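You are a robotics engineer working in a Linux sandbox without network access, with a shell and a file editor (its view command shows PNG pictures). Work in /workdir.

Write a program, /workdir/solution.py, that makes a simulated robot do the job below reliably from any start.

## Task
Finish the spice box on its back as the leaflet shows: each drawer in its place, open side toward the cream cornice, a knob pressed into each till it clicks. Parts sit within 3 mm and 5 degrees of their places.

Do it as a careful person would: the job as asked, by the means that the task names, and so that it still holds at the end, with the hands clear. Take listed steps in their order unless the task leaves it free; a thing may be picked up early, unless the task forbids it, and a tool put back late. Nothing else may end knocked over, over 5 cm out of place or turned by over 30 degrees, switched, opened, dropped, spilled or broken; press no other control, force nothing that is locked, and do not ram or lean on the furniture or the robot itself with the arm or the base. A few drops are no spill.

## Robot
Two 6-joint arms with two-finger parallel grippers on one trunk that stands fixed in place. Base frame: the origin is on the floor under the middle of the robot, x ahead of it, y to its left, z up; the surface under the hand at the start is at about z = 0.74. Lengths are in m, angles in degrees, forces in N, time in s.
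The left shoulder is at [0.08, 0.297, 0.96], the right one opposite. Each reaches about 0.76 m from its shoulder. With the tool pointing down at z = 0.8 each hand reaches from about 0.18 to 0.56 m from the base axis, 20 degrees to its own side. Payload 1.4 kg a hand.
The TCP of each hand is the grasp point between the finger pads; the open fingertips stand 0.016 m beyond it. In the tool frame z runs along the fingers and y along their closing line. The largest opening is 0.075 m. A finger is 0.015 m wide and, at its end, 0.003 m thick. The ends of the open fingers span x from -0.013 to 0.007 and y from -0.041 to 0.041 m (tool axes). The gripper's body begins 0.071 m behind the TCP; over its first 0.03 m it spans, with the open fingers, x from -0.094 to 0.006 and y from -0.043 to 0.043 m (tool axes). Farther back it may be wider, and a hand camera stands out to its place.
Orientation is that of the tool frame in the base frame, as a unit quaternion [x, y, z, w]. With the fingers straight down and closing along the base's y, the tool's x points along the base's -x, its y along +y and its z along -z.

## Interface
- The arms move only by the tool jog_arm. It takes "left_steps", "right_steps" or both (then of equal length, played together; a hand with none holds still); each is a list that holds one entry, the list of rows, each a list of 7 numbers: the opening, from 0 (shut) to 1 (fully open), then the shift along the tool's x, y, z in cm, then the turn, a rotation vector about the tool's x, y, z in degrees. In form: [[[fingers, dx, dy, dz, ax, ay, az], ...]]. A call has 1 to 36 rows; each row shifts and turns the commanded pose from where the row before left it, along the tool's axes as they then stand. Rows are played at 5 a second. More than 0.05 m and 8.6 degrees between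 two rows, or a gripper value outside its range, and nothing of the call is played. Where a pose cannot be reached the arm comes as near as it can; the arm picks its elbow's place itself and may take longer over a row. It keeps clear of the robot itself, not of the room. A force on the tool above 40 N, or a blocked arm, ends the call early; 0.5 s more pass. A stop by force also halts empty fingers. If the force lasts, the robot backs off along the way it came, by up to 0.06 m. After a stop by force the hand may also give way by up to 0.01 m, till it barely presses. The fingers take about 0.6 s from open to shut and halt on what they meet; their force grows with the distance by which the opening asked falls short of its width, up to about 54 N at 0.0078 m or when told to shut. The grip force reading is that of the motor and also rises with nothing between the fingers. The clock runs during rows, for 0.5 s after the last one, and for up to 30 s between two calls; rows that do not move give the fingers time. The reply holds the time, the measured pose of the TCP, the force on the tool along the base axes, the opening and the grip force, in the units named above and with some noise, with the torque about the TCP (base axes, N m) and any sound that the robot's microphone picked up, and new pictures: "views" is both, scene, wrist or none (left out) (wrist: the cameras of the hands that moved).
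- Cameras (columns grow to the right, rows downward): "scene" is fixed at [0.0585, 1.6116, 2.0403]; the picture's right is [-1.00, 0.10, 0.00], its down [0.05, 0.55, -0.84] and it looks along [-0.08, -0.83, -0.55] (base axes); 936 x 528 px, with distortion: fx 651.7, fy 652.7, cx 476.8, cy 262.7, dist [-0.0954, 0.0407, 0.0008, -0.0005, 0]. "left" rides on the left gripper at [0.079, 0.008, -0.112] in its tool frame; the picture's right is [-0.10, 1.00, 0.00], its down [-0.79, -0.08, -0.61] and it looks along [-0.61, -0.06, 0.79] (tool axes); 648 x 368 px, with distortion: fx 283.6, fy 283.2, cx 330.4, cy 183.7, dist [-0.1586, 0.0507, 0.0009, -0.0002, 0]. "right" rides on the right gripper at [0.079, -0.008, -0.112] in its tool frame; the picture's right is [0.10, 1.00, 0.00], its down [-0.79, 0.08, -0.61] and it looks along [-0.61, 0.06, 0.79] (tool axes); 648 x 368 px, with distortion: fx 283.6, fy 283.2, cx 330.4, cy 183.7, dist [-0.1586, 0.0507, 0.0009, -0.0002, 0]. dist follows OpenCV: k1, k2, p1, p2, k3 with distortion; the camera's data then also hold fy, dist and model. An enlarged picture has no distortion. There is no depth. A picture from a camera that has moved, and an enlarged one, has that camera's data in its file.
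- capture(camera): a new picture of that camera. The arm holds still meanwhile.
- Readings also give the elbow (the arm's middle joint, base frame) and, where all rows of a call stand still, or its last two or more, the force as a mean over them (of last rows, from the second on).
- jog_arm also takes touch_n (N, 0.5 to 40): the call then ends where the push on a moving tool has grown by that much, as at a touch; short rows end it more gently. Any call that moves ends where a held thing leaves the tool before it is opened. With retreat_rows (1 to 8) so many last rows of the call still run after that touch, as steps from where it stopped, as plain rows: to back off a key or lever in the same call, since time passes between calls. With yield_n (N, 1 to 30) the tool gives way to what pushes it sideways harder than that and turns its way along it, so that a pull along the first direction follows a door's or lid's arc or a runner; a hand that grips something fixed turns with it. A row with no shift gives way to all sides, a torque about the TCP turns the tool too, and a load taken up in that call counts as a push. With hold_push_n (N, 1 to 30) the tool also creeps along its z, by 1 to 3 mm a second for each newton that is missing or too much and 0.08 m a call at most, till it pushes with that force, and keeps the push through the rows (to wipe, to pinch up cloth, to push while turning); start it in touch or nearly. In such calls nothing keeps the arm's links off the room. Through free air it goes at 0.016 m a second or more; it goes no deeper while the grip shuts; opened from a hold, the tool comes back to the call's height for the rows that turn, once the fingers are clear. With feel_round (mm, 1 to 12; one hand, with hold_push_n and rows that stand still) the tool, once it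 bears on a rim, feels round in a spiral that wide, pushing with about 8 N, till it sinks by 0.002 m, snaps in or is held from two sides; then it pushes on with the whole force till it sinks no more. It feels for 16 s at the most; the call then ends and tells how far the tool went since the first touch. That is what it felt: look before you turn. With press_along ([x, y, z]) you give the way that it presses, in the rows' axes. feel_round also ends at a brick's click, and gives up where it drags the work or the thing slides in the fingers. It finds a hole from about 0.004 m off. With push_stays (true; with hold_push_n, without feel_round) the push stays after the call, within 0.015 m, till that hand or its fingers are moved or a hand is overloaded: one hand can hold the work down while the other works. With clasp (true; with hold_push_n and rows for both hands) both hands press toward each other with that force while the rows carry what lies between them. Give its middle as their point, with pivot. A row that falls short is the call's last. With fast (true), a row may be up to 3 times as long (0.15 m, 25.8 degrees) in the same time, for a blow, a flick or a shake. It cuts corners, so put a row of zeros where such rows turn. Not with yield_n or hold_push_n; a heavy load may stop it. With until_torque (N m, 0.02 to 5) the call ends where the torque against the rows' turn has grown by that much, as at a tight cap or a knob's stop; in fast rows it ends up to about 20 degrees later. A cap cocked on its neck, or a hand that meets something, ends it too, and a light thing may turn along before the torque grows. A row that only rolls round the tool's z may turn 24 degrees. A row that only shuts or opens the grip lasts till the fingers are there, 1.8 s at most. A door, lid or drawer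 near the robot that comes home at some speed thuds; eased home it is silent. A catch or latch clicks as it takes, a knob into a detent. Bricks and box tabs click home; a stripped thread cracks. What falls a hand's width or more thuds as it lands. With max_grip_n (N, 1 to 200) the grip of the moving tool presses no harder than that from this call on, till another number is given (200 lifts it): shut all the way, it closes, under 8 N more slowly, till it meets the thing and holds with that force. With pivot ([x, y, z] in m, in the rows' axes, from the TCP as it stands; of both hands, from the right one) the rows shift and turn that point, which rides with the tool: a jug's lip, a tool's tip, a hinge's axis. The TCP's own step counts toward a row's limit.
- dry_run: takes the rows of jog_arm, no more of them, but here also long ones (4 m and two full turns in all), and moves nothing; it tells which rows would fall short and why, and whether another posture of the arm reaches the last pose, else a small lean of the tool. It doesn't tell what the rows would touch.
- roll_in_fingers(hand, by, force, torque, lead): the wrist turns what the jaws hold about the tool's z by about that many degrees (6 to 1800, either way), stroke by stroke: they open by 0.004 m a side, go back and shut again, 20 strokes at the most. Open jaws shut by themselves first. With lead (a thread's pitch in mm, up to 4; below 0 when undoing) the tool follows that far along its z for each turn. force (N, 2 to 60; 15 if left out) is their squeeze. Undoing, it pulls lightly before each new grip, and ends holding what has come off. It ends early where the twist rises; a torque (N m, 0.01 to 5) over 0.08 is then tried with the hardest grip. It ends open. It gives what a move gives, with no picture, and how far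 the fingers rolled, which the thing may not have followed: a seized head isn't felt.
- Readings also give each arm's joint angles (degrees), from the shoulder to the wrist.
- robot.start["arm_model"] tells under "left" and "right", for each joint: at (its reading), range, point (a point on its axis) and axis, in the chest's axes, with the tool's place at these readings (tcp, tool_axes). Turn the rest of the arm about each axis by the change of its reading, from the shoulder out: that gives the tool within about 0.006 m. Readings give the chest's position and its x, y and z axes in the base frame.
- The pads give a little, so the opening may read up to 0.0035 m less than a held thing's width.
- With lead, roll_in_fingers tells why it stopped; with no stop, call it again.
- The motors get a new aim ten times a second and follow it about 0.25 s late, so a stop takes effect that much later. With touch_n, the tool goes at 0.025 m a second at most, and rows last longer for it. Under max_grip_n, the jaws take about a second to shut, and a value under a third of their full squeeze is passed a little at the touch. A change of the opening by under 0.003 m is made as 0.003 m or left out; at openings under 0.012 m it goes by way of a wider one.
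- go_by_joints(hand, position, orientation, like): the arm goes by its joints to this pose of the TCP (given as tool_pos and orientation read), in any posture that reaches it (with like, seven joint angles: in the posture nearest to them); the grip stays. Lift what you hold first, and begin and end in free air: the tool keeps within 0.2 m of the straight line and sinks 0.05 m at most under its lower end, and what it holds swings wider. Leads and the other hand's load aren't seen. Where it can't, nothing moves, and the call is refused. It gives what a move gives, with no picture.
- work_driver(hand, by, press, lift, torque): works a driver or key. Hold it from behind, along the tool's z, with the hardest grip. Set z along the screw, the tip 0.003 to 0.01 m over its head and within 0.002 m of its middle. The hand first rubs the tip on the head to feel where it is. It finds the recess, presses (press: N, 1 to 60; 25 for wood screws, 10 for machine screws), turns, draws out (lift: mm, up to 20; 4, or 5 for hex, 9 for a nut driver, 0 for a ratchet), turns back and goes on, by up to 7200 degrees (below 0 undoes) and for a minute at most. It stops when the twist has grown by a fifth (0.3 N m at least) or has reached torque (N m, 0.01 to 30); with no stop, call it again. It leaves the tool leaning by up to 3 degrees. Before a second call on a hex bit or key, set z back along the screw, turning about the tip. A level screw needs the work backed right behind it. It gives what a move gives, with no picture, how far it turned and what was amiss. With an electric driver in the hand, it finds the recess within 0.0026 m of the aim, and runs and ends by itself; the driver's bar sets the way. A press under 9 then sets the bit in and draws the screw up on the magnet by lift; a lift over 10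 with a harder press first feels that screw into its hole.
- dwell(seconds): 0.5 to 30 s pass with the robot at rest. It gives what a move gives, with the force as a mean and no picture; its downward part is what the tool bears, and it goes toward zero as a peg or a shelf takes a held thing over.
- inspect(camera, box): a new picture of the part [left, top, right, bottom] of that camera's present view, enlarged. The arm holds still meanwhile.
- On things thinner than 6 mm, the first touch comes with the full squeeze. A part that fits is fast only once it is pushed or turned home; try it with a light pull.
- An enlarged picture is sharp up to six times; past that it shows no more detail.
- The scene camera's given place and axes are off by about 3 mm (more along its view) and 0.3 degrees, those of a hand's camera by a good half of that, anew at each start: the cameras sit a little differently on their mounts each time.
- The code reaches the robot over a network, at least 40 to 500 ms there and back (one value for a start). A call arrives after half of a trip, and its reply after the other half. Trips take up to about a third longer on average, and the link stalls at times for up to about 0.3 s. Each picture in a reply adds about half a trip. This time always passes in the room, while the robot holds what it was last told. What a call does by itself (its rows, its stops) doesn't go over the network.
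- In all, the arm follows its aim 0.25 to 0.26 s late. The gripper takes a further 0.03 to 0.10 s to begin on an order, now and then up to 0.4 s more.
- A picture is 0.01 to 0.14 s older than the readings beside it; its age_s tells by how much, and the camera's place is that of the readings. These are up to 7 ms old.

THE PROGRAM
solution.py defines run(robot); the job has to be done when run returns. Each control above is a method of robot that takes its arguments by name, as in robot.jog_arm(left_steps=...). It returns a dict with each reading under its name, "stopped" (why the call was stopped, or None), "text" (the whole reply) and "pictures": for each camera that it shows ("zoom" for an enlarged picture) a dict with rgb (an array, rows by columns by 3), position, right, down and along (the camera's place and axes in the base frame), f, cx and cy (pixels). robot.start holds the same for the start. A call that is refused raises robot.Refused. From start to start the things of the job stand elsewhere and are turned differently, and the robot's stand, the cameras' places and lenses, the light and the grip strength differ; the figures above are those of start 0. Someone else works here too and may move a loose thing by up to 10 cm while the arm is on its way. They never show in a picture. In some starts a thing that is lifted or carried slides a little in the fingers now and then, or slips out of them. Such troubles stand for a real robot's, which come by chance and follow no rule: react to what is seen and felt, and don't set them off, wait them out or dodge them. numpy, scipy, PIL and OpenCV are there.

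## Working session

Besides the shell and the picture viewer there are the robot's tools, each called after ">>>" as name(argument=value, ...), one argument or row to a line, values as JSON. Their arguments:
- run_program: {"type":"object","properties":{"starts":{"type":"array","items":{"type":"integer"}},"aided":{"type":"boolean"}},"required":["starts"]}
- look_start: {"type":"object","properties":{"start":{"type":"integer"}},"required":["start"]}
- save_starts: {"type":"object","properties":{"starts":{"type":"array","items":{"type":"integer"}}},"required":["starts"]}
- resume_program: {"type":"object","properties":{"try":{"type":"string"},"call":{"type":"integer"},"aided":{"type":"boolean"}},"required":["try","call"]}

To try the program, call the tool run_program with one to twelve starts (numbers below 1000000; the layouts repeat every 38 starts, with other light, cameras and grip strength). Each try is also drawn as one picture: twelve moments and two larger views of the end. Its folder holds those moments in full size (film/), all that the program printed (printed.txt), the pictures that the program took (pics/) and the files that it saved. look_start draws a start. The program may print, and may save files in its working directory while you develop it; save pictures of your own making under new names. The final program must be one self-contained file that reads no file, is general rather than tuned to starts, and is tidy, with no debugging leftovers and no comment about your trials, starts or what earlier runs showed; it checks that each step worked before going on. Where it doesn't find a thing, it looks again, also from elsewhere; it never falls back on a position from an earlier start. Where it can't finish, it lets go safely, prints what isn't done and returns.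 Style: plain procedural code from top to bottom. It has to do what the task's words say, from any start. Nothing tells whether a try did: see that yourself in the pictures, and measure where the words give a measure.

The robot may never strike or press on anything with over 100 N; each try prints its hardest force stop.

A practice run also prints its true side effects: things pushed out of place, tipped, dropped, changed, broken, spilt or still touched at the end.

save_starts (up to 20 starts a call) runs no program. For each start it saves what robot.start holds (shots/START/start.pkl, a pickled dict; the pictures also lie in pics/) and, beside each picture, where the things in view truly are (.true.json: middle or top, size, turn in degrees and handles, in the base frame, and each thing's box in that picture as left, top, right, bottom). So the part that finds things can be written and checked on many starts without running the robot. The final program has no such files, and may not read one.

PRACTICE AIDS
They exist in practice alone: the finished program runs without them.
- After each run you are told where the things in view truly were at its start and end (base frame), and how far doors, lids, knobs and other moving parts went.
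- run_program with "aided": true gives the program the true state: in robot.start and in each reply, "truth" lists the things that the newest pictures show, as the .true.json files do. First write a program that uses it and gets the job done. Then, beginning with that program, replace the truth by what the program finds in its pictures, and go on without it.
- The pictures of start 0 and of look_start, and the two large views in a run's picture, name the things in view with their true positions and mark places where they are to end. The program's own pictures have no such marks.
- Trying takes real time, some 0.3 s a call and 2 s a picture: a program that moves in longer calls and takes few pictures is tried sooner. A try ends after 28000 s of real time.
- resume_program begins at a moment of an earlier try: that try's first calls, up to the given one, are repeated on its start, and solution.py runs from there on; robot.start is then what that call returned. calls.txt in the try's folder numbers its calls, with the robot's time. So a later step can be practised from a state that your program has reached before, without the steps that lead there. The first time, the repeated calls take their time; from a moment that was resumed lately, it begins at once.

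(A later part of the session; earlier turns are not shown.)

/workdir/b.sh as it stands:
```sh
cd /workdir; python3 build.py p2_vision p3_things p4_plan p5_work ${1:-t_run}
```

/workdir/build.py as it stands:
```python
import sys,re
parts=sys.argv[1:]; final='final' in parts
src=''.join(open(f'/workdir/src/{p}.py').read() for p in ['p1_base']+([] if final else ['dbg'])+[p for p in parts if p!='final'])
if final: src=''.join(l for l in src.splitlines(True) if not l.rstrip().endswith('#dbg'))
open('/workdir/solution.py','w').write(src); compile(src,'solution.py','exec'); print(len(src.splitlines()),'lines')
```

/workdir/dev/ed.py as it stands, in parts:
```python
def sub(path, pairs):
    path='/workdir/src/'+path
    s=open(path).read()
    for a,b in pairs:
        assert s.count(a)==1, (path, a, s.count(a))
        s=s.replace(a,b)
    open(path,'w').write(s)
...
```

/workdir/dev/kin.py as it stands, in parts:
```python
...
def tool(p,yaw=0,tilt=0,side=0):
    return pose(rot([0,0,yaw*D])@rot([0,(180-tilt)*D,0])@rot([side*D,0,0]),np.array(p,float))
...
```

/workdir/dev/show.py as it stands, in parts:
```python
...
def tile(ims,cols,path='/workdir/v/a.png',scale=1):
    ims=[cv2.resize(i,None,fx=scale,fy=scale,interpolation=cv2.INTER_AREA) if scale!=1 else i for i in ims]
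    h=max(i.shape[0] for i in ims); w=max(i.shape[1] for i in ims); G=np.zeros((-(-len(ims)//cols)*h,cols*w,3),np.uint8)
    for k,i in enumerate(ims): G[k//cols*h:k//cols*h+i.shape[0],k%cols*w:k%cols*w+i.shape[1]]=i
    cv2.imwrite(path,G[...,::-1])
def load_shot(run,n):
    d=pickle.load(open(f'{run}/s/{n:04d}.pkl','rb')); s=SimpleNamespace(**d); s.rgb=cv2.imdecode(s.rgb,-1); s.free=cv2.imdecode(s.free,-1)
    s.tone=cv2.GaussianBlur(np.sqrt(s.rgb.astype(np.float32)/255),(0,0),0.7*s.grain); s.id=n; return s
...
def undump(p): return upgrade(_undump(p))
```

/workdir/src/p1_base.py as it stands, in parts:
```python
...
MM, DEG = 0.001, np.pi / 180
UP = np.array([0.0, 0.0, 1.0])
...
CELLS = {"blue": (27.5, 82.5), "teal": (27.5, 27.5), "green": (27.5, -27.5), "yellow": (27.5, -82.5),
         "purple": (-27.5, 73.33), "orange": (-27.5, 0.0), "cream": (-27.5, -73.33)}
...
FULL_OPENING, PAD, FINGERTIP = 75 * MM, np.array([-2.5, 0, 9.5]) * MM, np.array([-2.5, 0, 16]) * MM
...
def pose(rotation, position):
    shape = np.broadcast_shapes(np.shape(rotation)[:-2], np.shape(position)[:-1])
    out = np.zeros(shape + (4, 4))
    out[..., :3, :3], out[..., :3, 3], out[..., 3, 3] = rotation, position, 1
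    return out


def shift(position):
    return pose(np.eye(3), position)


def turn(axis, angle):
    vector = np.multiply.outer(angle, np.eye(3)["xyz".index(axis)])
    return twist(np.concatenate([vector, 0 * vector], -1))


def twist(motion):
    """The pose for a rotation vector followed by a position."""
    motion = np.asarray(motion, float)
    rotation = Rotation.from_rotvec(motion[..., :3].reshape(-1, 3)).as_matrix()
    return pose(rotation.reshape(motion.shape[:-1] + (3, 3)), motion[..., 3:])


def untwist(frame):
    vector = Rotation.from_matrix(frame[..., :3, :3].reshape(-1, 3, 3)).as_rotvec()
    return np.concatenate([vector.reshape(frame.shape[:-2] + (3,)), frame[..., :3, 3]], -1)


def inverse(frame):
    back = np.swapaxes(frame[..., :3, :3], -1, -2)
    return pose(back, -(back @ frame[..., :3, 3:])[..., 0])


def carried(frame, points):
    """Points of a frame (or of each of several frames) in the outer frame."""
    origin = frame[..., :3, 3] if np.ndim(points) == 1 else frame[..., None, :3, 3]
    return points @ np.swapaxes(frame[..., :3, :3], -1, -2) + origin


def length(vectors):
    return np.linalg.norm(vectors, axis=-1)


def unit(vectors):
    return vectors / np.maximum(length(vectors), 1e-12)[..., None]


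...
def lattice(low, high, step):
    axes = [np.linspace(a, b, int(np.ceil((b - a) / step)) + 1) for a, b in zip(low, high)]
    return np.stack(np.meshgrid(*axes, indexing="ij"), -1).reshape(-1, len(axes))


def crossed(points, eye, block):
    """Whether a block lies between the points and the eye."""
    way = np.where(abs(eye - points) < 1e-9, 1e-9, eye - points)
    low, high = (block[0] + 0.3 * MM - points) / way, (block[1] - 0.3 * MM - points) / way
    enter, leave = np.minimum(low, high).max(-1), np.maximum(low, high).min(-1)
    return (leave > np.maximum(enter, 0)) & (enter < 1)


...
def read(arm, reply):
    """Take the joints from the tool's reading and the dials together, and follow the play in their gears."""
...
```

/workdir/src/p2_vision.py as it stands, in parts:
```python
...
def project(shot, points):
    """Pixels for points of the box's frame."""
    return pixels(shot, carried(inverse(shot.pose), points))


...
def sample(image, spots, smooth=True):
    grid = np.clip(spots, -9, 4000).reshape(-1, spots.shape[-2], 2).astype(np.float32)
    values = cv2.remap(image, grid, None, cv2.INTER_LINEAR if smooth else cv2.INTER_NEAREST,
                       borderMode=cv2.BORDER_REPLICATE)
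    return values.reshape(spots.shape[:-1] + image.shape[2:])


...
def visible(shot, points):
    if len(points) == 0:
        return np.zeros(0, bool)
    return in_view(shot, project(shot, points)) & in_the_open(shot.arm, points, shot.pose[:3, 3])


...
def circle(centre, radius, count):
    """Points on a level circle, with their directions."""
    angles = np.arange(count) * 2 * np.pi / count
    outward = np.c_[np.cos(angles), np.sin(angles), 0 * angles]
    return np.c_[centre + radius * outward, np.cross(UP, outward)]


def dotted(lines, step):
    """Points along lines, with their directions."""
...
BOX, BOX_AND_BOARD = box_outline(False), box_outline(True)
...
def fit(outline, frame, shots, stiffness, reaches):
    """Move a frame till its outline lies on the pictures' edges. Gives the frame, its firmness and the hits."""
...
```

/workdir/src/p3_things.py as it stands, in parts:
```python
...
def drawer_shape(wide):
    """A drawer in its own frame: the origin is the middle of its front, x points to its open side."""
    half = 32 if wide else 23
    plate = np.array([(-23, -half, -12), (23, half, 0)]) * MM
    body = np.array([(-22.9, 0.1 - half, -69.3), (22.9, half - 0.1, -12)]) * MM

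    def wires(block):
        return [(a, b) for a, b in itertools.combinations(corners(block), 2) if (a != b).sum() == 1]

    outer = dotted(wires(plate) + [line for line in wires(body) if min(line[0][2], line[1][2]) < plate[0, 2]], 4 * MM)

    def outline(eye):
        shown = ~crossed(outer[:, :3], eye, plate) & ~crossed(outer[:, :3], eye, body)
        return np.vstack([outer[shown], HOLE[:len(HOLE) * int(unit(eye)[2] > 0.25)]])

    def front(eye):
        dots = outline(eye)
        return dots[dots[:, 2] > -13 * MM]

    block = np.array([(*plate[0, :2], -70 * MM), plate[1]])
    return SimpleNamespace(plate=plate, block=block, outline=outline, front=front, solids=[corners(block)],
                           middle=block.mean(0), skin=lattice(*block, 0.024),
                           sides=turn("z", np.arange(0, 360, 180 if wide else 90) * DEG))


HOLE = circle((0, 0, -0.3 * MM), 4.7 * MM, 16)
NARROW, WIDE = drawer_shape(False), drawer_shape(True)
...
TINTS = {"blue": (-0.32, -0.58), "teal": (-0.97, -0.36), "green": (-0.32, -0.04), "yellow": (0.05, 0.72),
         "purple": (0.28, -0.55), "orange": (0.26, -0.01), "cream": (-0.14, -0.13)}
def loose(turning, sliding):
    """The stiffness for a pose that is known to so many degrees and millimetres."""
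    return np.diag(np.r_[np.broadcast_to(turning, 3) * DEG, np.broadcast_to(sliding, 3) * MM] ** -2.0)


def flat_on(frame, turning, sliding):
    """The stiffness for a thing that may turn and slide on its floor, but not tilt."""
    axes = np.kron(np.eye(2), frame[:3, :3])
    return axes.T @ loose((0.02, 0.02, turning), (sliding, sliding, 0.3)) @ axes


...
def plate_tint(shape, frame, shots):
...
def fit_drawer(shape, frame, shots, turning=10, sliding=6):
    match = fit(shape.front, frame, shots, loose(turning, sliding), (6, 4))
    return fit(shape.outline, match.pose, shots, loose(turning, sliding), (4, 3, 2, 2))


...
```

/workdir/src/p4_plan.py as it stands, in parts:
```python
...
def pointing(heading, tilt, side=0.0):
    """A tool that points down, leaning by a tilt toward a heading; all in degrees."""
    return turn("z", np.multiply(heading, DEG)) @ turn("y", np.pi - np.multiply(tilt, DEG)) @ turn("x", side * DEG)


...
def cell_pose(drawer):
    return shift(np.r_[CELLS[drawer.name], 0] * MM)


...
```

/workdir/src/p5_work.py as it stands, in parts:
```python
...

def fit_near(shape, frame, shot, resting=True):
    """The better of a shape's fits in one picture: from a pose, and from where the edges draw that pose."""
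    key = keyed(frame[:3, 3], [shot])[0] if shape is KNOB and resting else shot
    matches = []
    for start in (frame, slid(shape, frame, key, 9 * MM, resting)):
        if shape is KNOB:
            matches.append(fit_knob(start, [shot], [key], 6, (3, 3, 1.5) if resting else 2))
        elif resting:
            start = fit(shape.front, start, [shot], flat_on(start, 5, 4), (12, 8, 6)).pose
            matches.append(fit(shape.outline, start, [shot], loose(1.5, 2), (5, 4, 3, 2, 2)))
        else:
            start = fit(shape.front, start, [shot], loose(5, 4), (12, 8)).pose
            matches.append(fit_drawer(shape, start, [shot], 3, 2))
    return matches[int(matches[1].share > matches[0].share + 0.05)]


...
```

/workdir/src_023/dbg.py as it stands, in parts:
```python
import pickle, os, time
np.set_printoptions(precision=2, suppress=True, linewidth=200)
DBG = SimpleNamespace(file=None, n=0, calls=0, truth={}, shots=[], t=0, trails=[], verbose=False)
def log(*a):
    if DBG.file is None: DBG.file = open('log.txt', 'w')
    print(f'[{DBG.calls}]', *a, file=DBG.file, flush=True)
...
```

View /workdir/v/a.png

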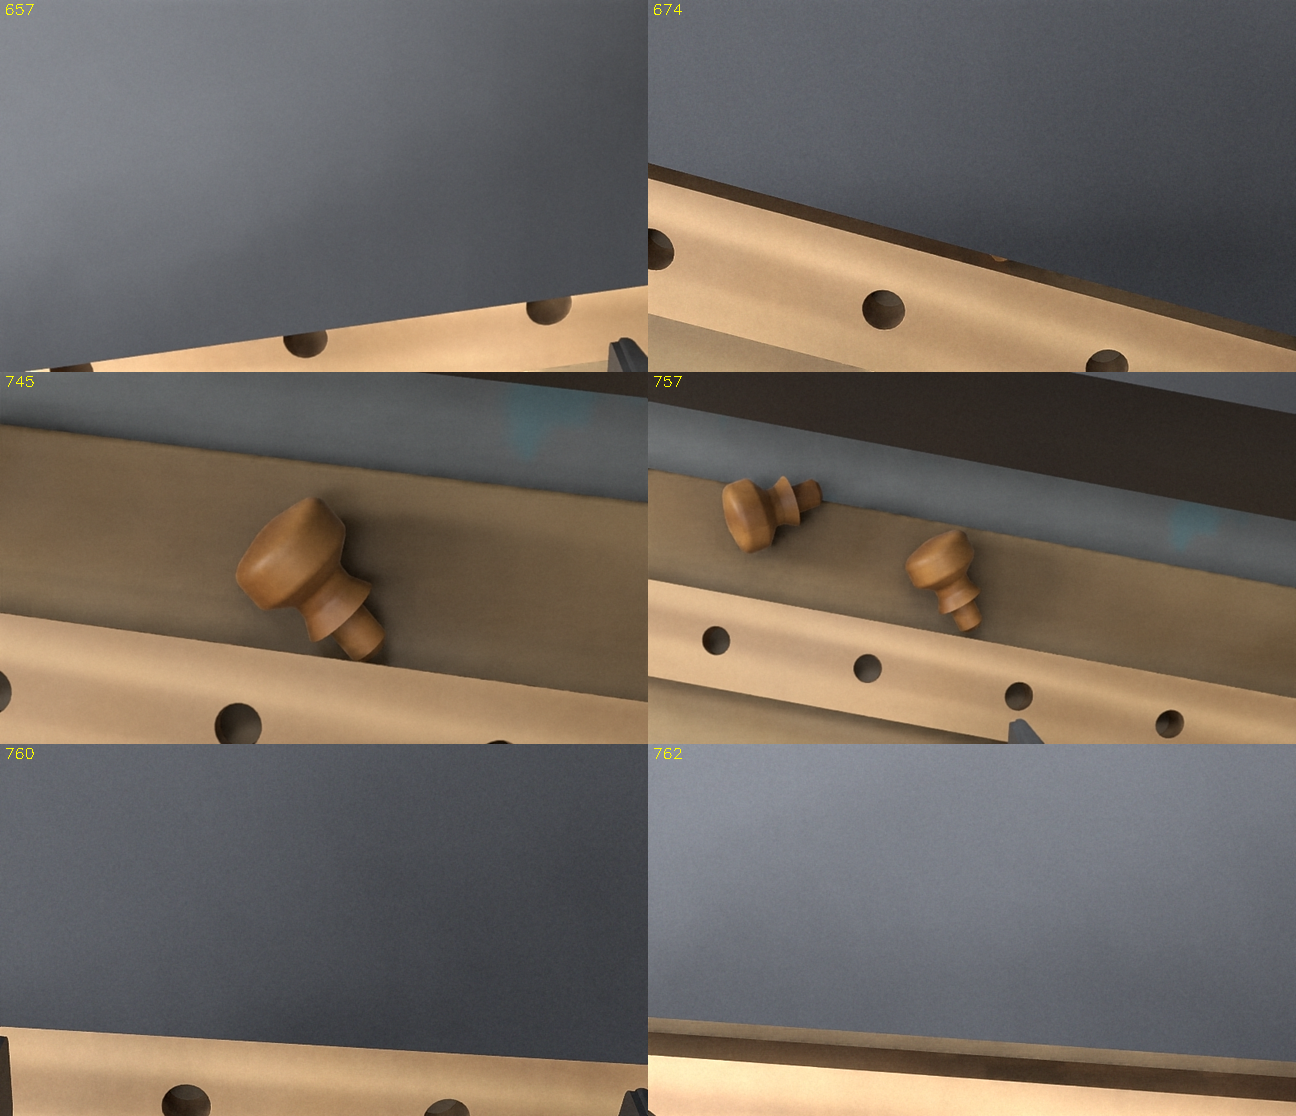

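```bash
cd /workdir/dev; cat > th4.py <<'E'
from show import *
ims=[]
for run,n in (('025_start5',131),('025_start19',90),('025_start7',82),('025_start0',84)):
    run='../runs/'+run; job=undump(run+'/ready.pkl')
    s=load_shot(run,n); s.arm=[a for a in job.arms if a.name==s.hand][0]
    t=[t for t in s.truth if 'blue' in t['name']]; print(t)
    ims.append(cv2.resize(s.rgb[:300,120:520],None,fx=2,fy=2,interpolation=cv2.INTER_CUBIC))
tile(ims,2)
E
python3 th4.py
```

```text
[{'name': 'blue spice drawer', 'centre': [0.439, -0.093, 0.884], 'size': [0.046, 0.046, 0.07], 'yaw': -90.0, 'tilt': 0, 'foot_top_z': [0.849, 0.919]}]
[{'name': 'blue spice drawer', 'centre': [0.39, 0.056, 0.872], 'size': [0.046, 0.046, 0.07], 'yaw': -90.0, 'tilt': 0, 'foot_top_z': [0.837, 0.907]}]
[{'name': 'blue spice drawer', 'centre': [0.49, -0.095, 0.881], 'size': [0.046, 0.046, 0.07], 'yaw': -90.0, 'tilt': 1, 'foot_top_z': [0.845, 0.916]}]
[{'name': 'blue spice drawer', 'centre': [0.504, -0.246, 0.809], 'size': [0.046, 0.046, 0.07], 'yaw': -66.0, 'tilt': 1, 'foot_top_z': [0.773, 0.844]}]
```

View /workdir/v/a.png

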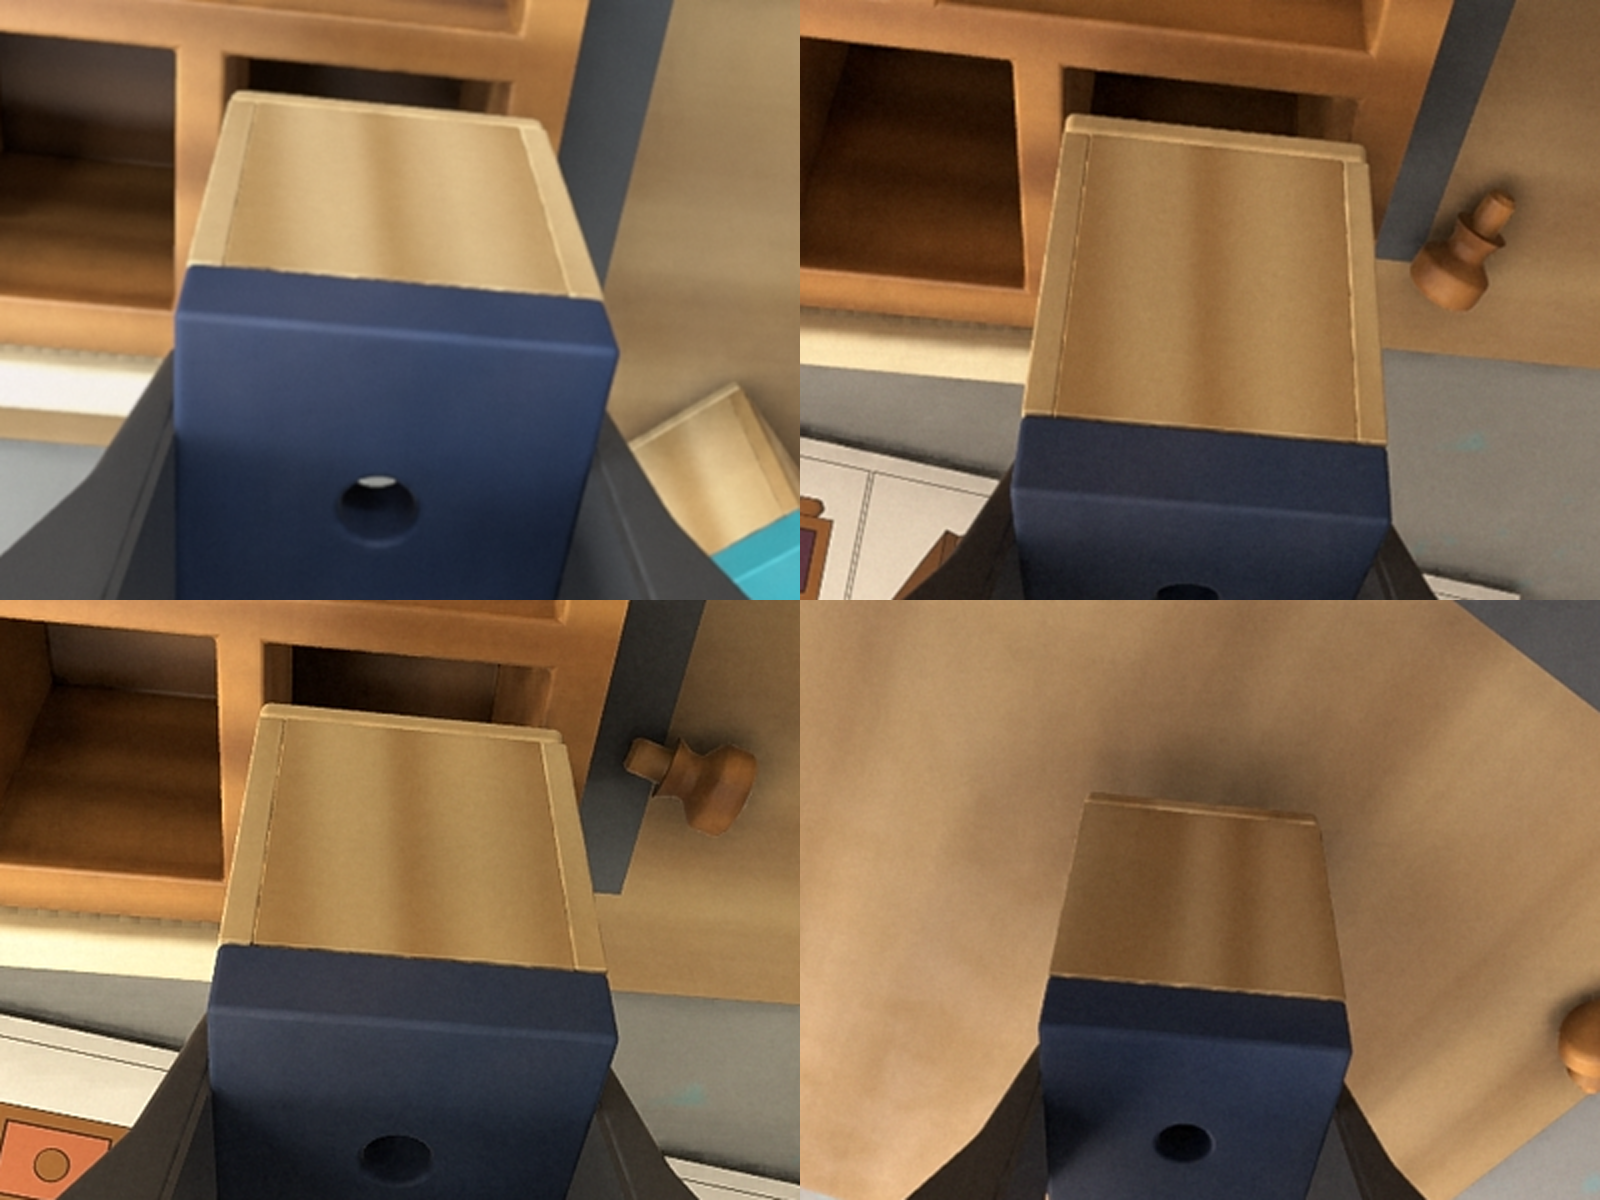

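```bash
cd /workdir; cp -r src src_025; cat dev/ed.py; cat dev/t2.py; cd dev; python3 - <<'E'
from ed import *
sub('p3_things',[('''    outer = dotted(wires(plate) + [line for line in wires(body) if min(line[0][2], line[1][2]) < plate[0, 2]], 4 * MM)

    def outline(eye):
        shown = ~crossed(outer[:, :3], eye, plate) & ~crossed(outer[:, :3], eye, body)
        return''','''    block = np.array([(*plate[0, :2], -70 * MM), plate[1]])
    outer = dotted(wires(plate) + [line for line in wires(body) if min(line[0][2], line[1][2]) < plate[0, 2]], 4 * MM)
    facing = 1 * (outer[:, :3] > block[1] - MM) - (outer[:, :3] < block[0] + MM)

    def outline(eye):
        shown = (facing * unit(eye - outer[:, :3])).max(1) > 0.1
        return'''),
('''    block = np.array([(*plate[0, :2], -70 * MM), plate[1]])
    return SimpleNamespace(plate''','''    return SimpleNamespace(plate'''),
('''def flat_on(frame, turning, sliding):
    """The stiffness for a thing that may turn and slide on its floor, but not tilt."""
    axes = np.kron(np.eye(2), frame[:3, :3])
    return axes.T @ loose((0.02, 0.02, turning), (sliding, sliding, 0.3)) @ axes
''','''def loose_in(frame, turning, sliding):
    """The same, with the degrees and millimetres given along the axes in which a frame stands."""
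    axes = np.kron(np.eye(2), frame[:3, :3])
    return axes.T @ loose(turning, sliding) @ axes
''')])
sub('p5_work',[('''            start = fit(shape.front, start, [shot], flat_on(start, 5, 4), (12, 8, 6)).pose
''','''            start = fit(shape.front, start, [shot], loose_in(start, (0.02, 0.02, 5), (4, 4, 0.3)), (12, 8, 6)).pose
'''),
('''            start = fit(shape.front, start, [shot], loose(5, 4), (12, 8)).pose
            matches.append(fit_drawer(shape, start, [shot], 3, 2))
    return matches[int(matches[1].share > matches[0].share + 0.05)]
''','''            seat = inverse(shot.tool) @ start
            start = fit(shape.outline, start, [shot], loose_in(seat, (0.1, 5, 0.1), (4, 1, 4)), (12, 8, 6)).pose
            matches.append(fit(shape.outline, start, [shot], loose(1.5, 2), (5, 4, 3, 2, 2)))
    return matches[int(worth(matches[1]) > 1.1 * worth(matches[0]))]
'''),
('''def fit_near(shape''','''def worth(match):
    return match.hits * match.share


def fit_near(shape''')])
E
cd ..; bash b.sh p6_run
cat > dev/th5.py <<'E'
from show import *
import re
rng=np.random.default_rng(0)
def held(shape,shot,seat):
    matches=[]
    for pivot in (0, 8, -8, 18, -18, 32, -32):
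        start = shot.tool @ shift(PAD) @ turn("y", pivot * DEG) @ shift(-PAD) @ seat
        match = fit_near(shape, start, shot, False)
        askew = untwist(inverse(shot.tool) @ match.pose @ inverse(seat))
        matches.append((worth(match)*(1- 2*length(askew[[0, 2]]) - 0.3 * abs(askew[1])), match,askew))
        if pivot==0 and match.share>0.68 and abs(askew[1])<4*DEG: break
    return max(matches,key=lambda m:m[0]),len(matches)
for R in sorted(glob.glob('../runs/02[35]_*')):
    job=undump(R+'/ready.pkl')
    for l in open(R+'/log.txt'):
        m=re.match(r'\[(\d+)\]\s+held (\w+) zoom (\S+) hits (\d+) share (\S+)( of \d)? \[(.*)\]',l)
        if not m or m[2]=='knob': continue
        s=load_shot(R,int(m[1])); s.arm=[a for a in job.arms if a.name==s.hand][0]
        shape=NARROW if CELLS[m[2]][0]>0 else WIDE
        h=90 if shape is WIDE and s.opening<0.055 else 0
        tilt=np.arctan2(-s.tool[2,0],-s.tool[2,2])/DEG
        best=None
        for t in (tilt,):
            seat=inverse(shift(-9*MM*UP)@pointing(h,t)@shift(-PAD))
            (mer,mt,ask),n=held(shape,s,seat)
        ref=inverse(s.tool)@mt.pose; errs=[]
        for k in range(4):
            d=shift(PAD)@twist(rng.uniform(-1,1,6)*np.r_[0,12*DEG,0,4*MM,0,6*MM])@shift(-PAD)
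            (me,m2,a2),n2=held(shape,s,d@seat)
            errs.append(length(carried(m2.pose,shape.solids[0])-carried(mt.pose,shape.solids[0])).max()/MM)
        print(R[8:],m[1],m[2],f'tilt {tilt:.0f} old {m[4]} {m[5]} new {mt.hits} {mt.share:.2f} n{n}',ask/np.r_[[DEG]*3,[MM]*3],np.array(errs))
E
cd dev; time python3 th5.py
```

```text
def sub(path, pairs):
    path='/workdir/src/'+path
    s=open(path).read()
    for a,b in pairs:
        assert s.count(a)==1, (path, a, s.count(a))
        s=s.replace(a,b)
    open(path,'w').write(s)
def func(path, name, text):
    """replace a top-level function"""
    import re
    path='/workdir/src/'+path
    s=open(path).read()
    a=s.index('\ndef '+name+'(')+1
    m=re.search(r'\n\n\n(?=\S)', s[a:])
    b=a+m.start() if m else len(s.rstrip())
    s=s[:a]+text.strip('\n')+s[b:] if text.strip() else s[:a]+s[b+3:]
    open(path,'w').write(s)
from show import *
import os
DBG.file=open('/dev/null','w') if os.environ.get('Q') else sys.stdout
for run in sys.argv[1:]:
    st=int(run.split('start')[1]); p=f'../runs/{run}/survey.pkl'; job=undump(p if os.path.exists(p) else f'../runs/{run}/ready.pkl'); fresh(job); job.surveyed=False; job.hunches=[]
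    for t in job.drawers: t.knob=None
    t=[time.time()]
    for f in (find_drawers,find_knobs,find_leaflet): f(job,job.shots); t.append(time.time())
    print(run,np.diff(t),len(job.shots),'hunches',len(job.hunches)); compare(job,st)
2212 linesTraceback (most recent call last):
  File "<stdin>", line 2, in <module>
  File "/workdir/dev/ed.py", line 3, in sub
    s=open(path).read()
      ~~~~^^^^^^
FileNotFoundError: [Errno 2] No such file or directory: '/workdir/src/p3_things'
Traceback (most recent call last):
  File "/workdir/dev/th5.py", line 25, in <module>
    (mer,mt,ask),n=held(shape,s,seat)
                   ~~~~^^^^^^^^^^^^^^
  File "/workdir/dev/th5.py", line 10, in held
    matches.append((worth(match)*(1- 2*length(askew[[0, 2]]) - 0.3 * abs(askew[1])), match,askew))
                    ^^^^^
NameError: name 'worth' is not defined

real	0m1.126s
user	0m0.966s
sys	0m0.206s
```

```bash
cd /workdir/dev; sed -i "s#path='/workdir/src/'+path#path='/workdir/src/'+path.removesuffix('.py')+'.py'#" ed.py; python3 - <<'E'
from ed import *
sub('p3_things',[('''    outer = dotted(wires(plate) + [line for line in wires(body) if min(line[0][2], line[1][2]) < plate[0, 2]], 4 * MM)

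    def outline(eye):
        shown = ~crossed(outer[:, :3], eye, plate) & ~crossed(outer[:, :3], eye, body)
        return''','''    block = np.array([(*plate[0, :2], -70 * MM), plate[1]])
    outer = dotted(wires(plate) + [line for line in wires(body) if min(line[0][2], line[1][2]) < plate[0, 2]], 4 * MM)
    facing = 1 * (outer[:, :3] > block[1] - MM) - (outer[:, :3] < block[0] + MM)

    def outline(eye):
        shown = (facing * unit(eye - outer[:, :3])).max(1) > 0.1
        return'''),
('''    block = np.array([(*plate[0, :2], -70 * MM), plate[1]])
    return SimpleNamespace(plate''','''    return SimpleNamespace(plate'''),
('''def flat_on(frame, turning, sliding):
    """The stiffness for a thing that may turn and slide on its floor, but not tilt."""
    axes = np.kron(np.eye(2), frame[:3, :3])
    return axes.T @ loose((0.02, 0.02, turning), (sliding, sliding, 0.3)) @ axes
''','''def loose_in(frame, turning, sliding):
    """The same, with the degrees and millimetres given along the axes in which a frame stands."""
    axes = np.kron(np.eye(2), frame[:3, :3])
    return axes.T @ loose(turning, sliding) @ axes
''')])
sub('p5_work',[('''            start = fit(shape.front, start, [shot], flat_on(start, 5, 4), (12, 8, 6)).pose
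''','''            start = fit(shape.front, start, [shot], loose_in(start, (0.02, 0.02, 5), (4, 4, 0.3)), (12, 8, 6)).pose
'''),
('''            start = fit(shape.front, start, [shot], loose(5, 4), (12, 8)).pose
            matches.append(fit_drawer(shape, start, [shot], 3, 2))
    return matches[int(matches[1].share > matches[0].share + 0.05)]
''','''            seat = inverse(shot.tool) @ start
            start = fit(shape.outline, start, [shot], loose_in(seat, (0.1, 5, 0.1), (4, 1, 4)), (12, 8, 6)).pose
            matches.append(fit(shape.outline, start, [shot], loose(1.5, 2), (5, 4, 3, 2, 2)))
    return matches[int(worth(matches[1]) > 1.1 * worth(matches[0]))]
'''),
('''def fit_near(shape''','''def worth(match):
    return match.hits * match.share


def fit_near(shape''')])
E
cd ..; bash b.sh p6_run; cd dev; time python3 th5.py | cut -c1-150
```

```text
2218 lines
023_start10 76 blue tilt 12 old 81 0.85 new 81 0.85 n1 [-0.39  1.09  0.16 -0.48  0.83  2.61] [0.03 0.09 0.01 0.01]
023_start10 95 blue tilt 35 old 69 0.78 new 69 0.78 n1 [0.26 0.35 0.44 1.26 0.35 2.24] [0.01 0.01 0.   0.01]
023_start10 123 teal tilt 26 old 47 0.51 new 69 0.74 n1 [ 0.27 -1.22 -0.28  1.05  0.78  1.91] [0.01 0.05 0.08 0.04]
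023_start10 157 green tilt 12 old 60 0.63 new 72 0.76 n1 [-0.26 -0.19  0.01 -0.93  0.51  0.03] [0.   0.   0.01 0.01]
023_start10 199 yellow tilt 48 old 53 0.79 new 44 0.79 n1 [ 0.06  1.35 -0.02  2.14  0.99  1.12] [0.06 0.47 0.06 4.21]
023_start10 212 yellow tilt 49 old 53 0.77 new 41 0.72 n1 [0.22 0.46 0.05 2.91 1.22 1.01] [0.03 0.78 0.02 0.11]
023_start10 250 purple tilt 24 old 73 0.74 new 74 0.75 n1 [ 0.56  0.28 -0.13  0.37  0.12  1.22] [0.01 0.01 0.01 0.12]
023_start10 282 orange tilt 23 old 77 0.69 new 74 0.67 n7 [ 1.22  1.13 -0.18  0.29  0.85  2.33] [0.03 0.03 4.87 0.04]
023_start10 314 cream tilt 36 old 61 0.64 new 64 0.67 n7 [-0.79  0.74 -0.27  2.18  0.96  0.54] [0.09 0.   0.06 0.11]
023_start13 81 blue tilt -0 old 60 0.61 new 62 0.63 n7 [-0.01 -1.7  -0.18  1.25  1.04  5.45] [0.02 0.01 0.02 0.07]
023_start13 120 blue tilt 36 old 61 0.69 new 59 0.67 n7 [ 0.53  0.13 -0.25  1.9   0.36  0.55] [0.06 0.13 0.04 0.06]
023_start13 151 teal tilt 24 old 46 0.51 new 65 0.72 n1 [-0.07  0.18 -0.13  0.44  0.42  1.38] [0.01 0.02 0.01 0.  ]
023_start13 175 green tilt 24 old 47 0.52 new 47 0.52 n7 [ 0.24  0.78 -0.11 -0.09  0.67  1.13] [6.97 0.03 0.02 0.02]
023_start13 199 yellow tilt 0 old 79 0.81 new 79 0.81 n1 [ 0.02 -1.19 -0.11 -0.29 -0.23  3.87] [0.   0.01 0.01 0.  ]
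023_start13 230 yellow tilt 48 old 56 0.76 new 52 0.71 n1 [-0.8  -0.08 -0.54  5.89  0.43  3.86] [0.09 0.09 9.79 0.14]
023_start13 257 purple tilt 23 old 63 0.64 new 63 0.65 n7 [ 0.35  1.55 -0.17  0.68  0.45 -1.52] [0.02 0.06 1.09 0.02]
023_start13 286 orange tilt 24 old 77 0.79 new 74 0.76 n1 [-0.15  1.08  0.12 -0.18  0.01  0.1 ] [0.06 0.01 0.01 0.05]
023_start13 310 cream tilt 15 old 62 0.66 new 53 0.46 n7 [  0.21 -18.21   0.29  -1.22  -0.61   7.11] [ 0.2  11.89  0.11  2.83]
023_start13 332 cream tilt -39 old 37 0.70 new 38 0.70 n7 [-0.3  -6.09  0.02  0.81  0.36  0.92] [ 0.1  12.18 11.24  0.02]
023_start13 349 cream tilt 12 old 74 0.74 new 74 0.74 n1 [ 1.04  1.38 -0.42  0.37  0.17  1.47] [1.22 0.02 1.21 0.02]
023_start19 85 blue tilt 24 old 62 0.68 new 62 0.68 n1 [-0.52  0.64  0.44  1.1   0.11  1.88] [0.02 0.02 0.02 0.04]
023_start19 112 teal tilt 12 old 62 0.65 new 65 0.68 n7 [-0.04  0.12  0.07  0.17  1.04  2.05] [0.02 0.01 0.02 0.01]
023_start19 144 green tilt 12 old 63 0.66 new 63 0.66 n7 [-0.34  0.1  -0.31  0.55  0.31  2.27] [0.01 0.01 0.05 0.02]
023_start19 257 yellow tilt -28 old 41 0.91 new 40 0.93 n1 [-0.39 -3.52 -0.48 -2.66  0.2   2.85] [1.08 0.97 0.73 0.44]
023_start19 291 purple tilt -14 old 85 0.83 new 36 0.75 n1 [ 0.23 -3.95  0.17 -0.03 -0.11  1.2 ] [0.05 3.36 0.12 0.17]
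023_start19 311 purple tilt 12 old 76 0.76 new 69 0.70 n1 [-0.6   0.28  0.04 -0.27  0.21  1.02] [1.14 1.14 1.14 1.15]
023_start19 336 orange tilt 13 old 78 0.76 new 77 0.75 n1 [ 0.05 -0.03  0.32  0.01  0.35  2.87] [0.02 0.08 0.02 0.03]
023_start19 362 cream tilt 13 old 75 0.74 new 75 0.74 n1 [ 0.22 -0.51  0.22  1.34  0.44  2.72] [0.02 0.02 0.02 0.02]
023_start19 388 yellow tilt 24 old 52 0.57 new 63 0.70 n1 [-0.46  2.08 -0.1  -0.02  0.46  1.47] [0.01 0.01 0.01 0.  ]
023_start2 89 blue tilt 48 old 60 0.87 new 49 0.86 n1 [ 0.99  0.47 -0.87  2.33  0.56 -0.6 ] [0.07 0.02 0.04 0.09]
023_start2 113 teal tilt 11 old 81 0.84 new 79 0.82 n1 [-0.26  1.52 -0.17  0.84 -0.36  2.87] [0.04 0.04 0.05 0.01]
023_start2 135 teal tilt 24 old 53 0.58 new 59 0.66 n7 [ 0.66  0.69  0.19 -0.17  0.25  0.82] [0.02 0.03 0.02 0.01]
023_start2 164 green tilt 24 old 51 0.55 new 51 0.57 n7 [ 1.12  0.1  -0.14  0.6   0.99  2.04] [0.03 0.03 0.03 0.07]
023_start2 203 yellow tilt 48 old 60 0.88 new 48 0.86 n1 [-0.54  0.69  0.32  0.18  0.35  1.55] [0.03 0.04 0.06 0.04]
023_start2 233 purple tilt 0 old 79 0.77 new 78 0.76 n1 [0.25 0.99 0.07 1.11 0.84 1.58] [0.04 0.02 0.04 0.03]
023_start2 252 purple tilt 24 old 78 0.79 new 78 0.79 n1 [-0.33  0.42  0.31  1.29  0.32  1.74] [0.02 0.02 0.02 0.01]
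023_start2 281 orange tilt 0 old 66 0.65 new 67 0.66 n7 [ 0.28  0.03  0.12 -0.24  0.08  2.66] [0.03 0.01 0.02 0.05]
023_start2 302 orange tilt 24 old 73 0.72 new 75 0.74 n1 [-0.34  0.28 -0.9   0.88  0.72  1.97] [0.03 0.07 0.05 0.01]
023_start2 345 cream tilt 36 old 59 0.62 new 60 0.63 n7 [-0.45 -0.24  0.14  2.4   0.62  4.67] [0.07 1.05 0.02 1.1 ]
023_start3 81 blue tilt 12 old 67 0.71 new 66 0.70 n1 [ 0.25  0.53  0.12 -1.77 -0.35  2.1 ] [0.07 0.05 0.07 0.06]
023_start3 143 teal tilt 35 old 64 0.74 new 64 0.74 n1 [-0.28  0.09 -0.75 -0.45 -0.36  1.03] [0.01 0.03 0.03 0.01]
023_start3 174 green tilt -14 old 77 0.79 new 67 0.68 n1 [-0.14  1.45  0.14 -2.68  0.13  3.59] [0.01 0.07 0.07 0.06]
023_start5 85 blue tilt -0 old 66 0.67 new 69 0.70 n7 [-0.03  0.19 -0.31  1.03 -0.34  4.52] [0.06 0.07 0.08 0.07]
023_start5 171 teal tilt 36 old 71 0.82 new 72 0.83 n1 [ 0.17 -0.04  0.08  1.02 -0.31  1.01] [0.06 0.03 0.1  0.03]
023_start5 202 green tilt 12 old 68 0.72 new 56 0.59 n7 [ 0.65  1.08 -0.4   0.15  0.88  0.4 ] [0.02 0.02 0.03 0.02]
023_start5 242 yellow tilt -16 old 46 0.88 new 13 0.30 n7 [ -0.3   -5.61   0.43  10.93   0.38 -11.54] [ 5.6  53.37 53.44 36.34]
023_start5 265 yellow tilt -52 old 70 0.79 new 33 0.75 n7 [-0.32  5.2  -0.18  0.11  0.04  1.82] [0.19 0.49 0.13 0.38]
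023_start5 281 yellow tilt -0 old 56 0.57 new 74 0.76 n1 [-0.22  0.56 -0.12  0.91 -0.11  2.22] [0.01 0.03 0.03 0.03]
023_start5 294 yellow tilt -1 old 71 0.72 new 71 0.72 n1 [-0.14  1.13 -0.12  0.74 -0.33  2.12] [0.02 0.01 0.03 0.03]
023_start5 358 purple tilt -13 old 102 0.84 new 78 0.67 n7 [-0.28  8.85 -0.3  -0.28 -0.01  4.77] [9.4  1.66 1.67 1.75]
023_start5 430 orange tilt -14 old 74 0.63 new 59 0.75 n1 [-0.99 -0.28  0.01 -0.51  0.38  2.86] [1.01 0.92 0.14 0.78]
023_start5 455 orange tilt 24 old 72 0.71 new 70 0.69 n1 [ 0.03  1.53 -0.25  2.47 -0.18  8.44] [0.01 0.02 0.07 0.01]
025_start0 84 blue tilt 12 old 71 0.73 new 61 0.64 n7 [-0.02 -0.24  0.06  0.71  0.19  2.72] [0.03 0.05 1.99 0.06]
025_start0 119 blue tilt -16 old 37 0.71 new 23 0.37 n7 [ -0.02  38.1    0.04  -0.14   2.43 -16.15] [65.05 93.22  1.9  89.16]
025_start0 138 blue tilt -39 old 75 0.93 new 38 0.90 n7 [ 0.29 -4.7   0.36 -0.34  1.02 -0.02] [0.48 0.14 1.03 0.96]
025_start0 178 teal tilt 35 old 64 0.76 new 64 0.76 n1 [ 0.36  0.2   0.1  -2.08  0.73 -1.4 ] [0.01 0.01 0.01 0.  ]
025_start0 206 green tilt -27 old 79 0.80 new 34 0.79 n1 [-0.05 -0.93 -0.34 -1.36  0.25  0.59] [0.02 0.23 0.5  0.02]
025_start0 237 yellow tilt 60 old 44 0.83 new 43 0.81 n1 [-0.47  1.27  0.16 -0.7   0.94 -0.16] [0.22 0.05 0.05 0.06]
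025_start18 87 blue tilt 23 old 74 0.80 new 76 0.83 n1 [-0.1   1.34 -0.29  1.18  0.11  1.67] [0.04 0.01 0.01 0.08]
025_start19 90 blue tilt 24 old 75 0.82 new 67 0.74 n1 [ 0.17  0.76  0.08  0.12  0.18 -1.08] [0.02 0.01 0.01 0.01]
025_start19 93 blue tilt -27 old 70 0.73 new 40 0.42 n7 [ 1.57 37.01  1.86 -2.77  0.17  1.4 ] [49.83 14.3  55.51 61.81]
025_start24 91 blue tilt 35 old 63 0.73 new 63 0.73 n1 [-0.04  0.35 -0.04 -0.34 -0.13 -1.44] [0.01 0.01 0.02 0.02]
025_start24 123 teal tilt 12 old 58 0.61 new 59 0.62 n7 [-0.32  0.7  -0.1  -0.79 -0.27  1.62] [0.23 0.13 0.18 0.35]
025_start24 170 green tilt -1 old 73 0.75 new 74 0.76 n1 [-0.52  0.31 -0.21  0.83  0.02 -1.73] [0.01 0.02 0.01 0.02]
025_start24 198 yellow tilt 24 old 64 0.73 new 63 0.72 n1 [ 0.23  1.13 -0.   -1.22 -0.14 -1.19] [0.02 0.02 0.02 0.01]
025_start24 228 purple tilt 12 old 72 0.71 new 70 0.69 n1 [ 0.47  1.04 -0.17  0.92 -0.26  1.11] [0.01 0.02 0.01 0.02]
025_start24 256 orange tilt 12 old 62 0.61 new 63 0.62 n7 [ 0.07  0.67  0.02  0.28 -0.34  2.94] [0.01 0.04 0.01 0.06]
025_start24 289 cream tilt -28 old 99 0.83 new 39 0.72 n1 [-0.65  1.   -0.27 -2.19  0.17  1.78] [0.5  0.29 0.37 0.15]
025_start24 300 cream tilt -24 old 97 0.82 new 39 0.72 n1 [-0.25 -2.99 -0.35 -1.85 -0.18  2.21] [0.4  0.74 0.37 0.4 ]
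025_start24 312 cream tilt -24 old 96 0.83 new 37 0.70 n7 [-0.55 -2.75 -0.4  -2.1   0.11  2.07] [0.11 0.08 0.18 0.12]
025_start3 80 blue tilt 11 old 68 0.72 new 65 0.68 n1 [ 0.38  1.72  0.04 -0.78  0.    2.41] [0.03 0.04 0.04 0.04]
025_start3 100 blue tilt 24 old 62 0.70 new 57 0.65 n7 [ 0.47  0.38 -0.03 -1.5   0.18 -1.2 ] [0.01 0.04 0.02 0.01]
025_start3 131 teal tilt 36 old 65 0.74 new 66 0.75 n1 [-0.15 -0.12 -0.23  1.12 -0.89  1.75] [0.17 0.03 0.02 0.08]
025_start3 167 green tilt -14 old 72 0.73 new 72 0.73 n1 [ 0.34 -0.22  0.29 -1.02 -0.03  1.3 ] [0.03 0.04 0.03 0.03]
025_start3 250 yellow tilt 60 old 48 0.94 new 48 0.94 n7 [-0.01  1.2   0.43 -3.16  0.15  0.59] [4.77 4.08 0.2  4.4 ]
025_start5 84 blue tilt -0 old 71 0.74 new 71 0.74 n1 [-0.11  0.56  0.18  0.25  0.14 -1.66] [0.07 0.02 0.01 0.02]
025_start5 95 blue tilt 1 old 74 0.78 new 67 0.69 n1 [-0.1  -0.98  0.08  0.81  0.43 -1.29] [0.05 0.07 0.06 0.05]
025_start5 98 blue tilt -27 old 73 0.75 new 67 0.70 n7 [-0.16 27.5  -0.03 -4.59 -0.06 -1.39] [0.05 0.02 0.09 0.04]
025_start5 131 blue tilt -0 old 80 0.82 new 65 0.68 n7 [ 0.04  0.38 -0.11 -0.24  0.22 -2.75] [0.01 0.01 0.03 0.01]
025_start5 134 blue tilt -26 old 78 0.80 new 70 0.73 n7 [ 0.15 25.75 -0.03 -5.    0.15 -2.48] [0.02 0.01 0.02 0.02]
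025_start7 82 blue tilt 12 old 75 0.77 new 59 0.62 n7 [ 0.47 -0.61 -0.32 -0.42  0.57 -0.3 ] [0.02 0.06 0.01 0.01]
025_start7 85 blue tilt -28 old 69 0.71 new 63 0.74 n7 [ 0.84 39.74 -0.17 -7.64  0.6   0.74] [13.5   0.01  0.01 11.94]
025_start7 120 blue tilt 0 old 55 0.70 new 35 0.56 n7 [  0.25  36.72   0.39 -14.7    1.13  -4.48] [10.16  0.06  0.28 10.1 ]
025_start7 144 blue tilt 59 old 44 0.85 new 44 0.85 n1 [ 0.07  1.34 -0.26 -2.16  0.66  2.23] [0.13 0.17 0.1  0.13]
real	1m23.839s
user	1m25.559s
sys	0m2.168s
```

```bash
cd /workdir/dev; cat > te.py <<'E'
from show import *
import re
DBG.file=open('/dev/null','w')
rows=[]
for R in sorted(glob.glob('../runs/02[35]_*')):
    job=undump(R+'/ready.pkl'); done=set(); L=open(R+'/log.txt').read().splitlines()
    for i,l in enumerate(L):
        m=re.match(r'\[(\d+)\] RESULT (\w+) True',l)
        if m and m[2]!='knob' and 'in cell' in L[i-1] and 'anchor' in L[i-2]:
            done.add(m[2]); n=int(re.match(r'\[(\d+)',L[i-2])[1]); s=load_shot(R,n); s.arm=[a for a in job.arms if a.name==s.hand][0]
            mt=fit(BOX,np.eye(4),[s],loose(0.5,2),(4,3,2,2)); s.pose=inverse(mt.pose)@s.pose
            for d in job.drawers:
                c=cell_pose(d); g=lattice(d.shape.plate[1]*(-.8,-.8,0),d.shape.plate[1]*(.8,.8,0),0.006); g=carried(c,g[length(g)>0.008])
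                if visible(s,g).all() and unit(s.pose[:3,3]-c[:3,3])[2]>0.5:
                    v=np.log(sample(s.tone,project(s,g)).mean(-1)); un=length(plate_tint(d.shape,c,[s])-TINTS[d.name])
                    A=np.c_[g[:,:2],np.ones(len(g))]; r=v-A@np.linalg.lstsq(A,v,rcond=None)[0]
                    h=np.log(sample(s.tone,project(s,carried(c,circle(np.zeros(3),1.5*MM,6)[:,:3]))).mean(-1)).mean()
                    rows.append((d.name,d.name in done,v.std(),r.std(),un,h-np.median(v)))
for name in CELLS:
    for f in (True,False):
        a=np.array([r[2:] for r in rows if r[0]==name and r[1]==f])
        if len(a): print(name,f,len(a),*[np.percentile(a[:,k],[0,50,100]) for k in range(4)])
E
sed -i 's/precision=2/precision=2/' ../src/dbg.py; python3 - <<'E'
import re
s=open('te.py').read().replace("DBG.file=","np.set_printoptions(precision=3);DBG.file=");open('te.py','w').write(s)
E
python3 te.py
```

```text
blue True 22 [0.018 0.029 0.059] [0.015 0.018 0.026] [0.043 0.085 0.117] [-1.348 -0.658 -0.468]
blue False 3 [0.024 0.029 0.033] [0.017 0.02  0.021] [0.05  0.091 0.106] [-0.674 -0.567 -0.478]
teal True 23 [0.01  0.019 0.044] [0.006 0.009 0.018] [0.011 0.108 0.216] [-2.732 -0.749 -0.541]
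teal False 5 [0.179 0.184 0.284] [0.096 0.114 0.166] [1.374 1.46  1.52 ] [-0.019  0.086  0.147]
green True 14 [0.012 0.02  0.037] [0.005 0.008 0.018] [0.023 0.038 0.057] [-2.838 -0.737 -0.521]
green False 11 [0.172 0.228 0.276] [0.097 0.15  0.182] [0.657 0.749 0.849] [-0.045  0.043  0.092]
yellow True 8 [0.014 0.023 0.035] [0.005 0.008 0.012] [0.036 0.052 0.241] [-2.086 -0.767 -0.54 ]
yellow False 13 [0.128 0.237 0.388] [0.085 0.172 0.249] [0.355 0.421 0.516] [-0.424 -0.059  0.116]
purple True 9 [0.024 0.037 0.055] [0.013 0.017 0.02 ] [0.018 0.092 0.12 ] [-0.69  -0.627 -0.328]
purple False 4 [0.167 0.222 0.384] [0.123 0.149 0.269] [0.809 0.886 1.062] [-0.58  -0.267  0.011]
orange True 6 [0.011 0.042 0.055] [0.007 0.01  0.027] [0.009 0.027 0.044] [-1.439 -0.917 -0.52 ]
orange False 5 [0.15  0.199 0.266] [0.137 0.172 0.191] [0.3   0.495 0.598] [-0.276 -0.075  0.003]
cream True 5 [0.008 0.026 0.039] [0.004 0.008 0.016] [0.005 0.013 0.078] [-1.694 -1.009 -0.561]
cream False 7 [0.156 0.21  0.287] [0.133 0.154 0.238] [0.541 0.785 0.968] [-0.35  -0.011  0.055]
```

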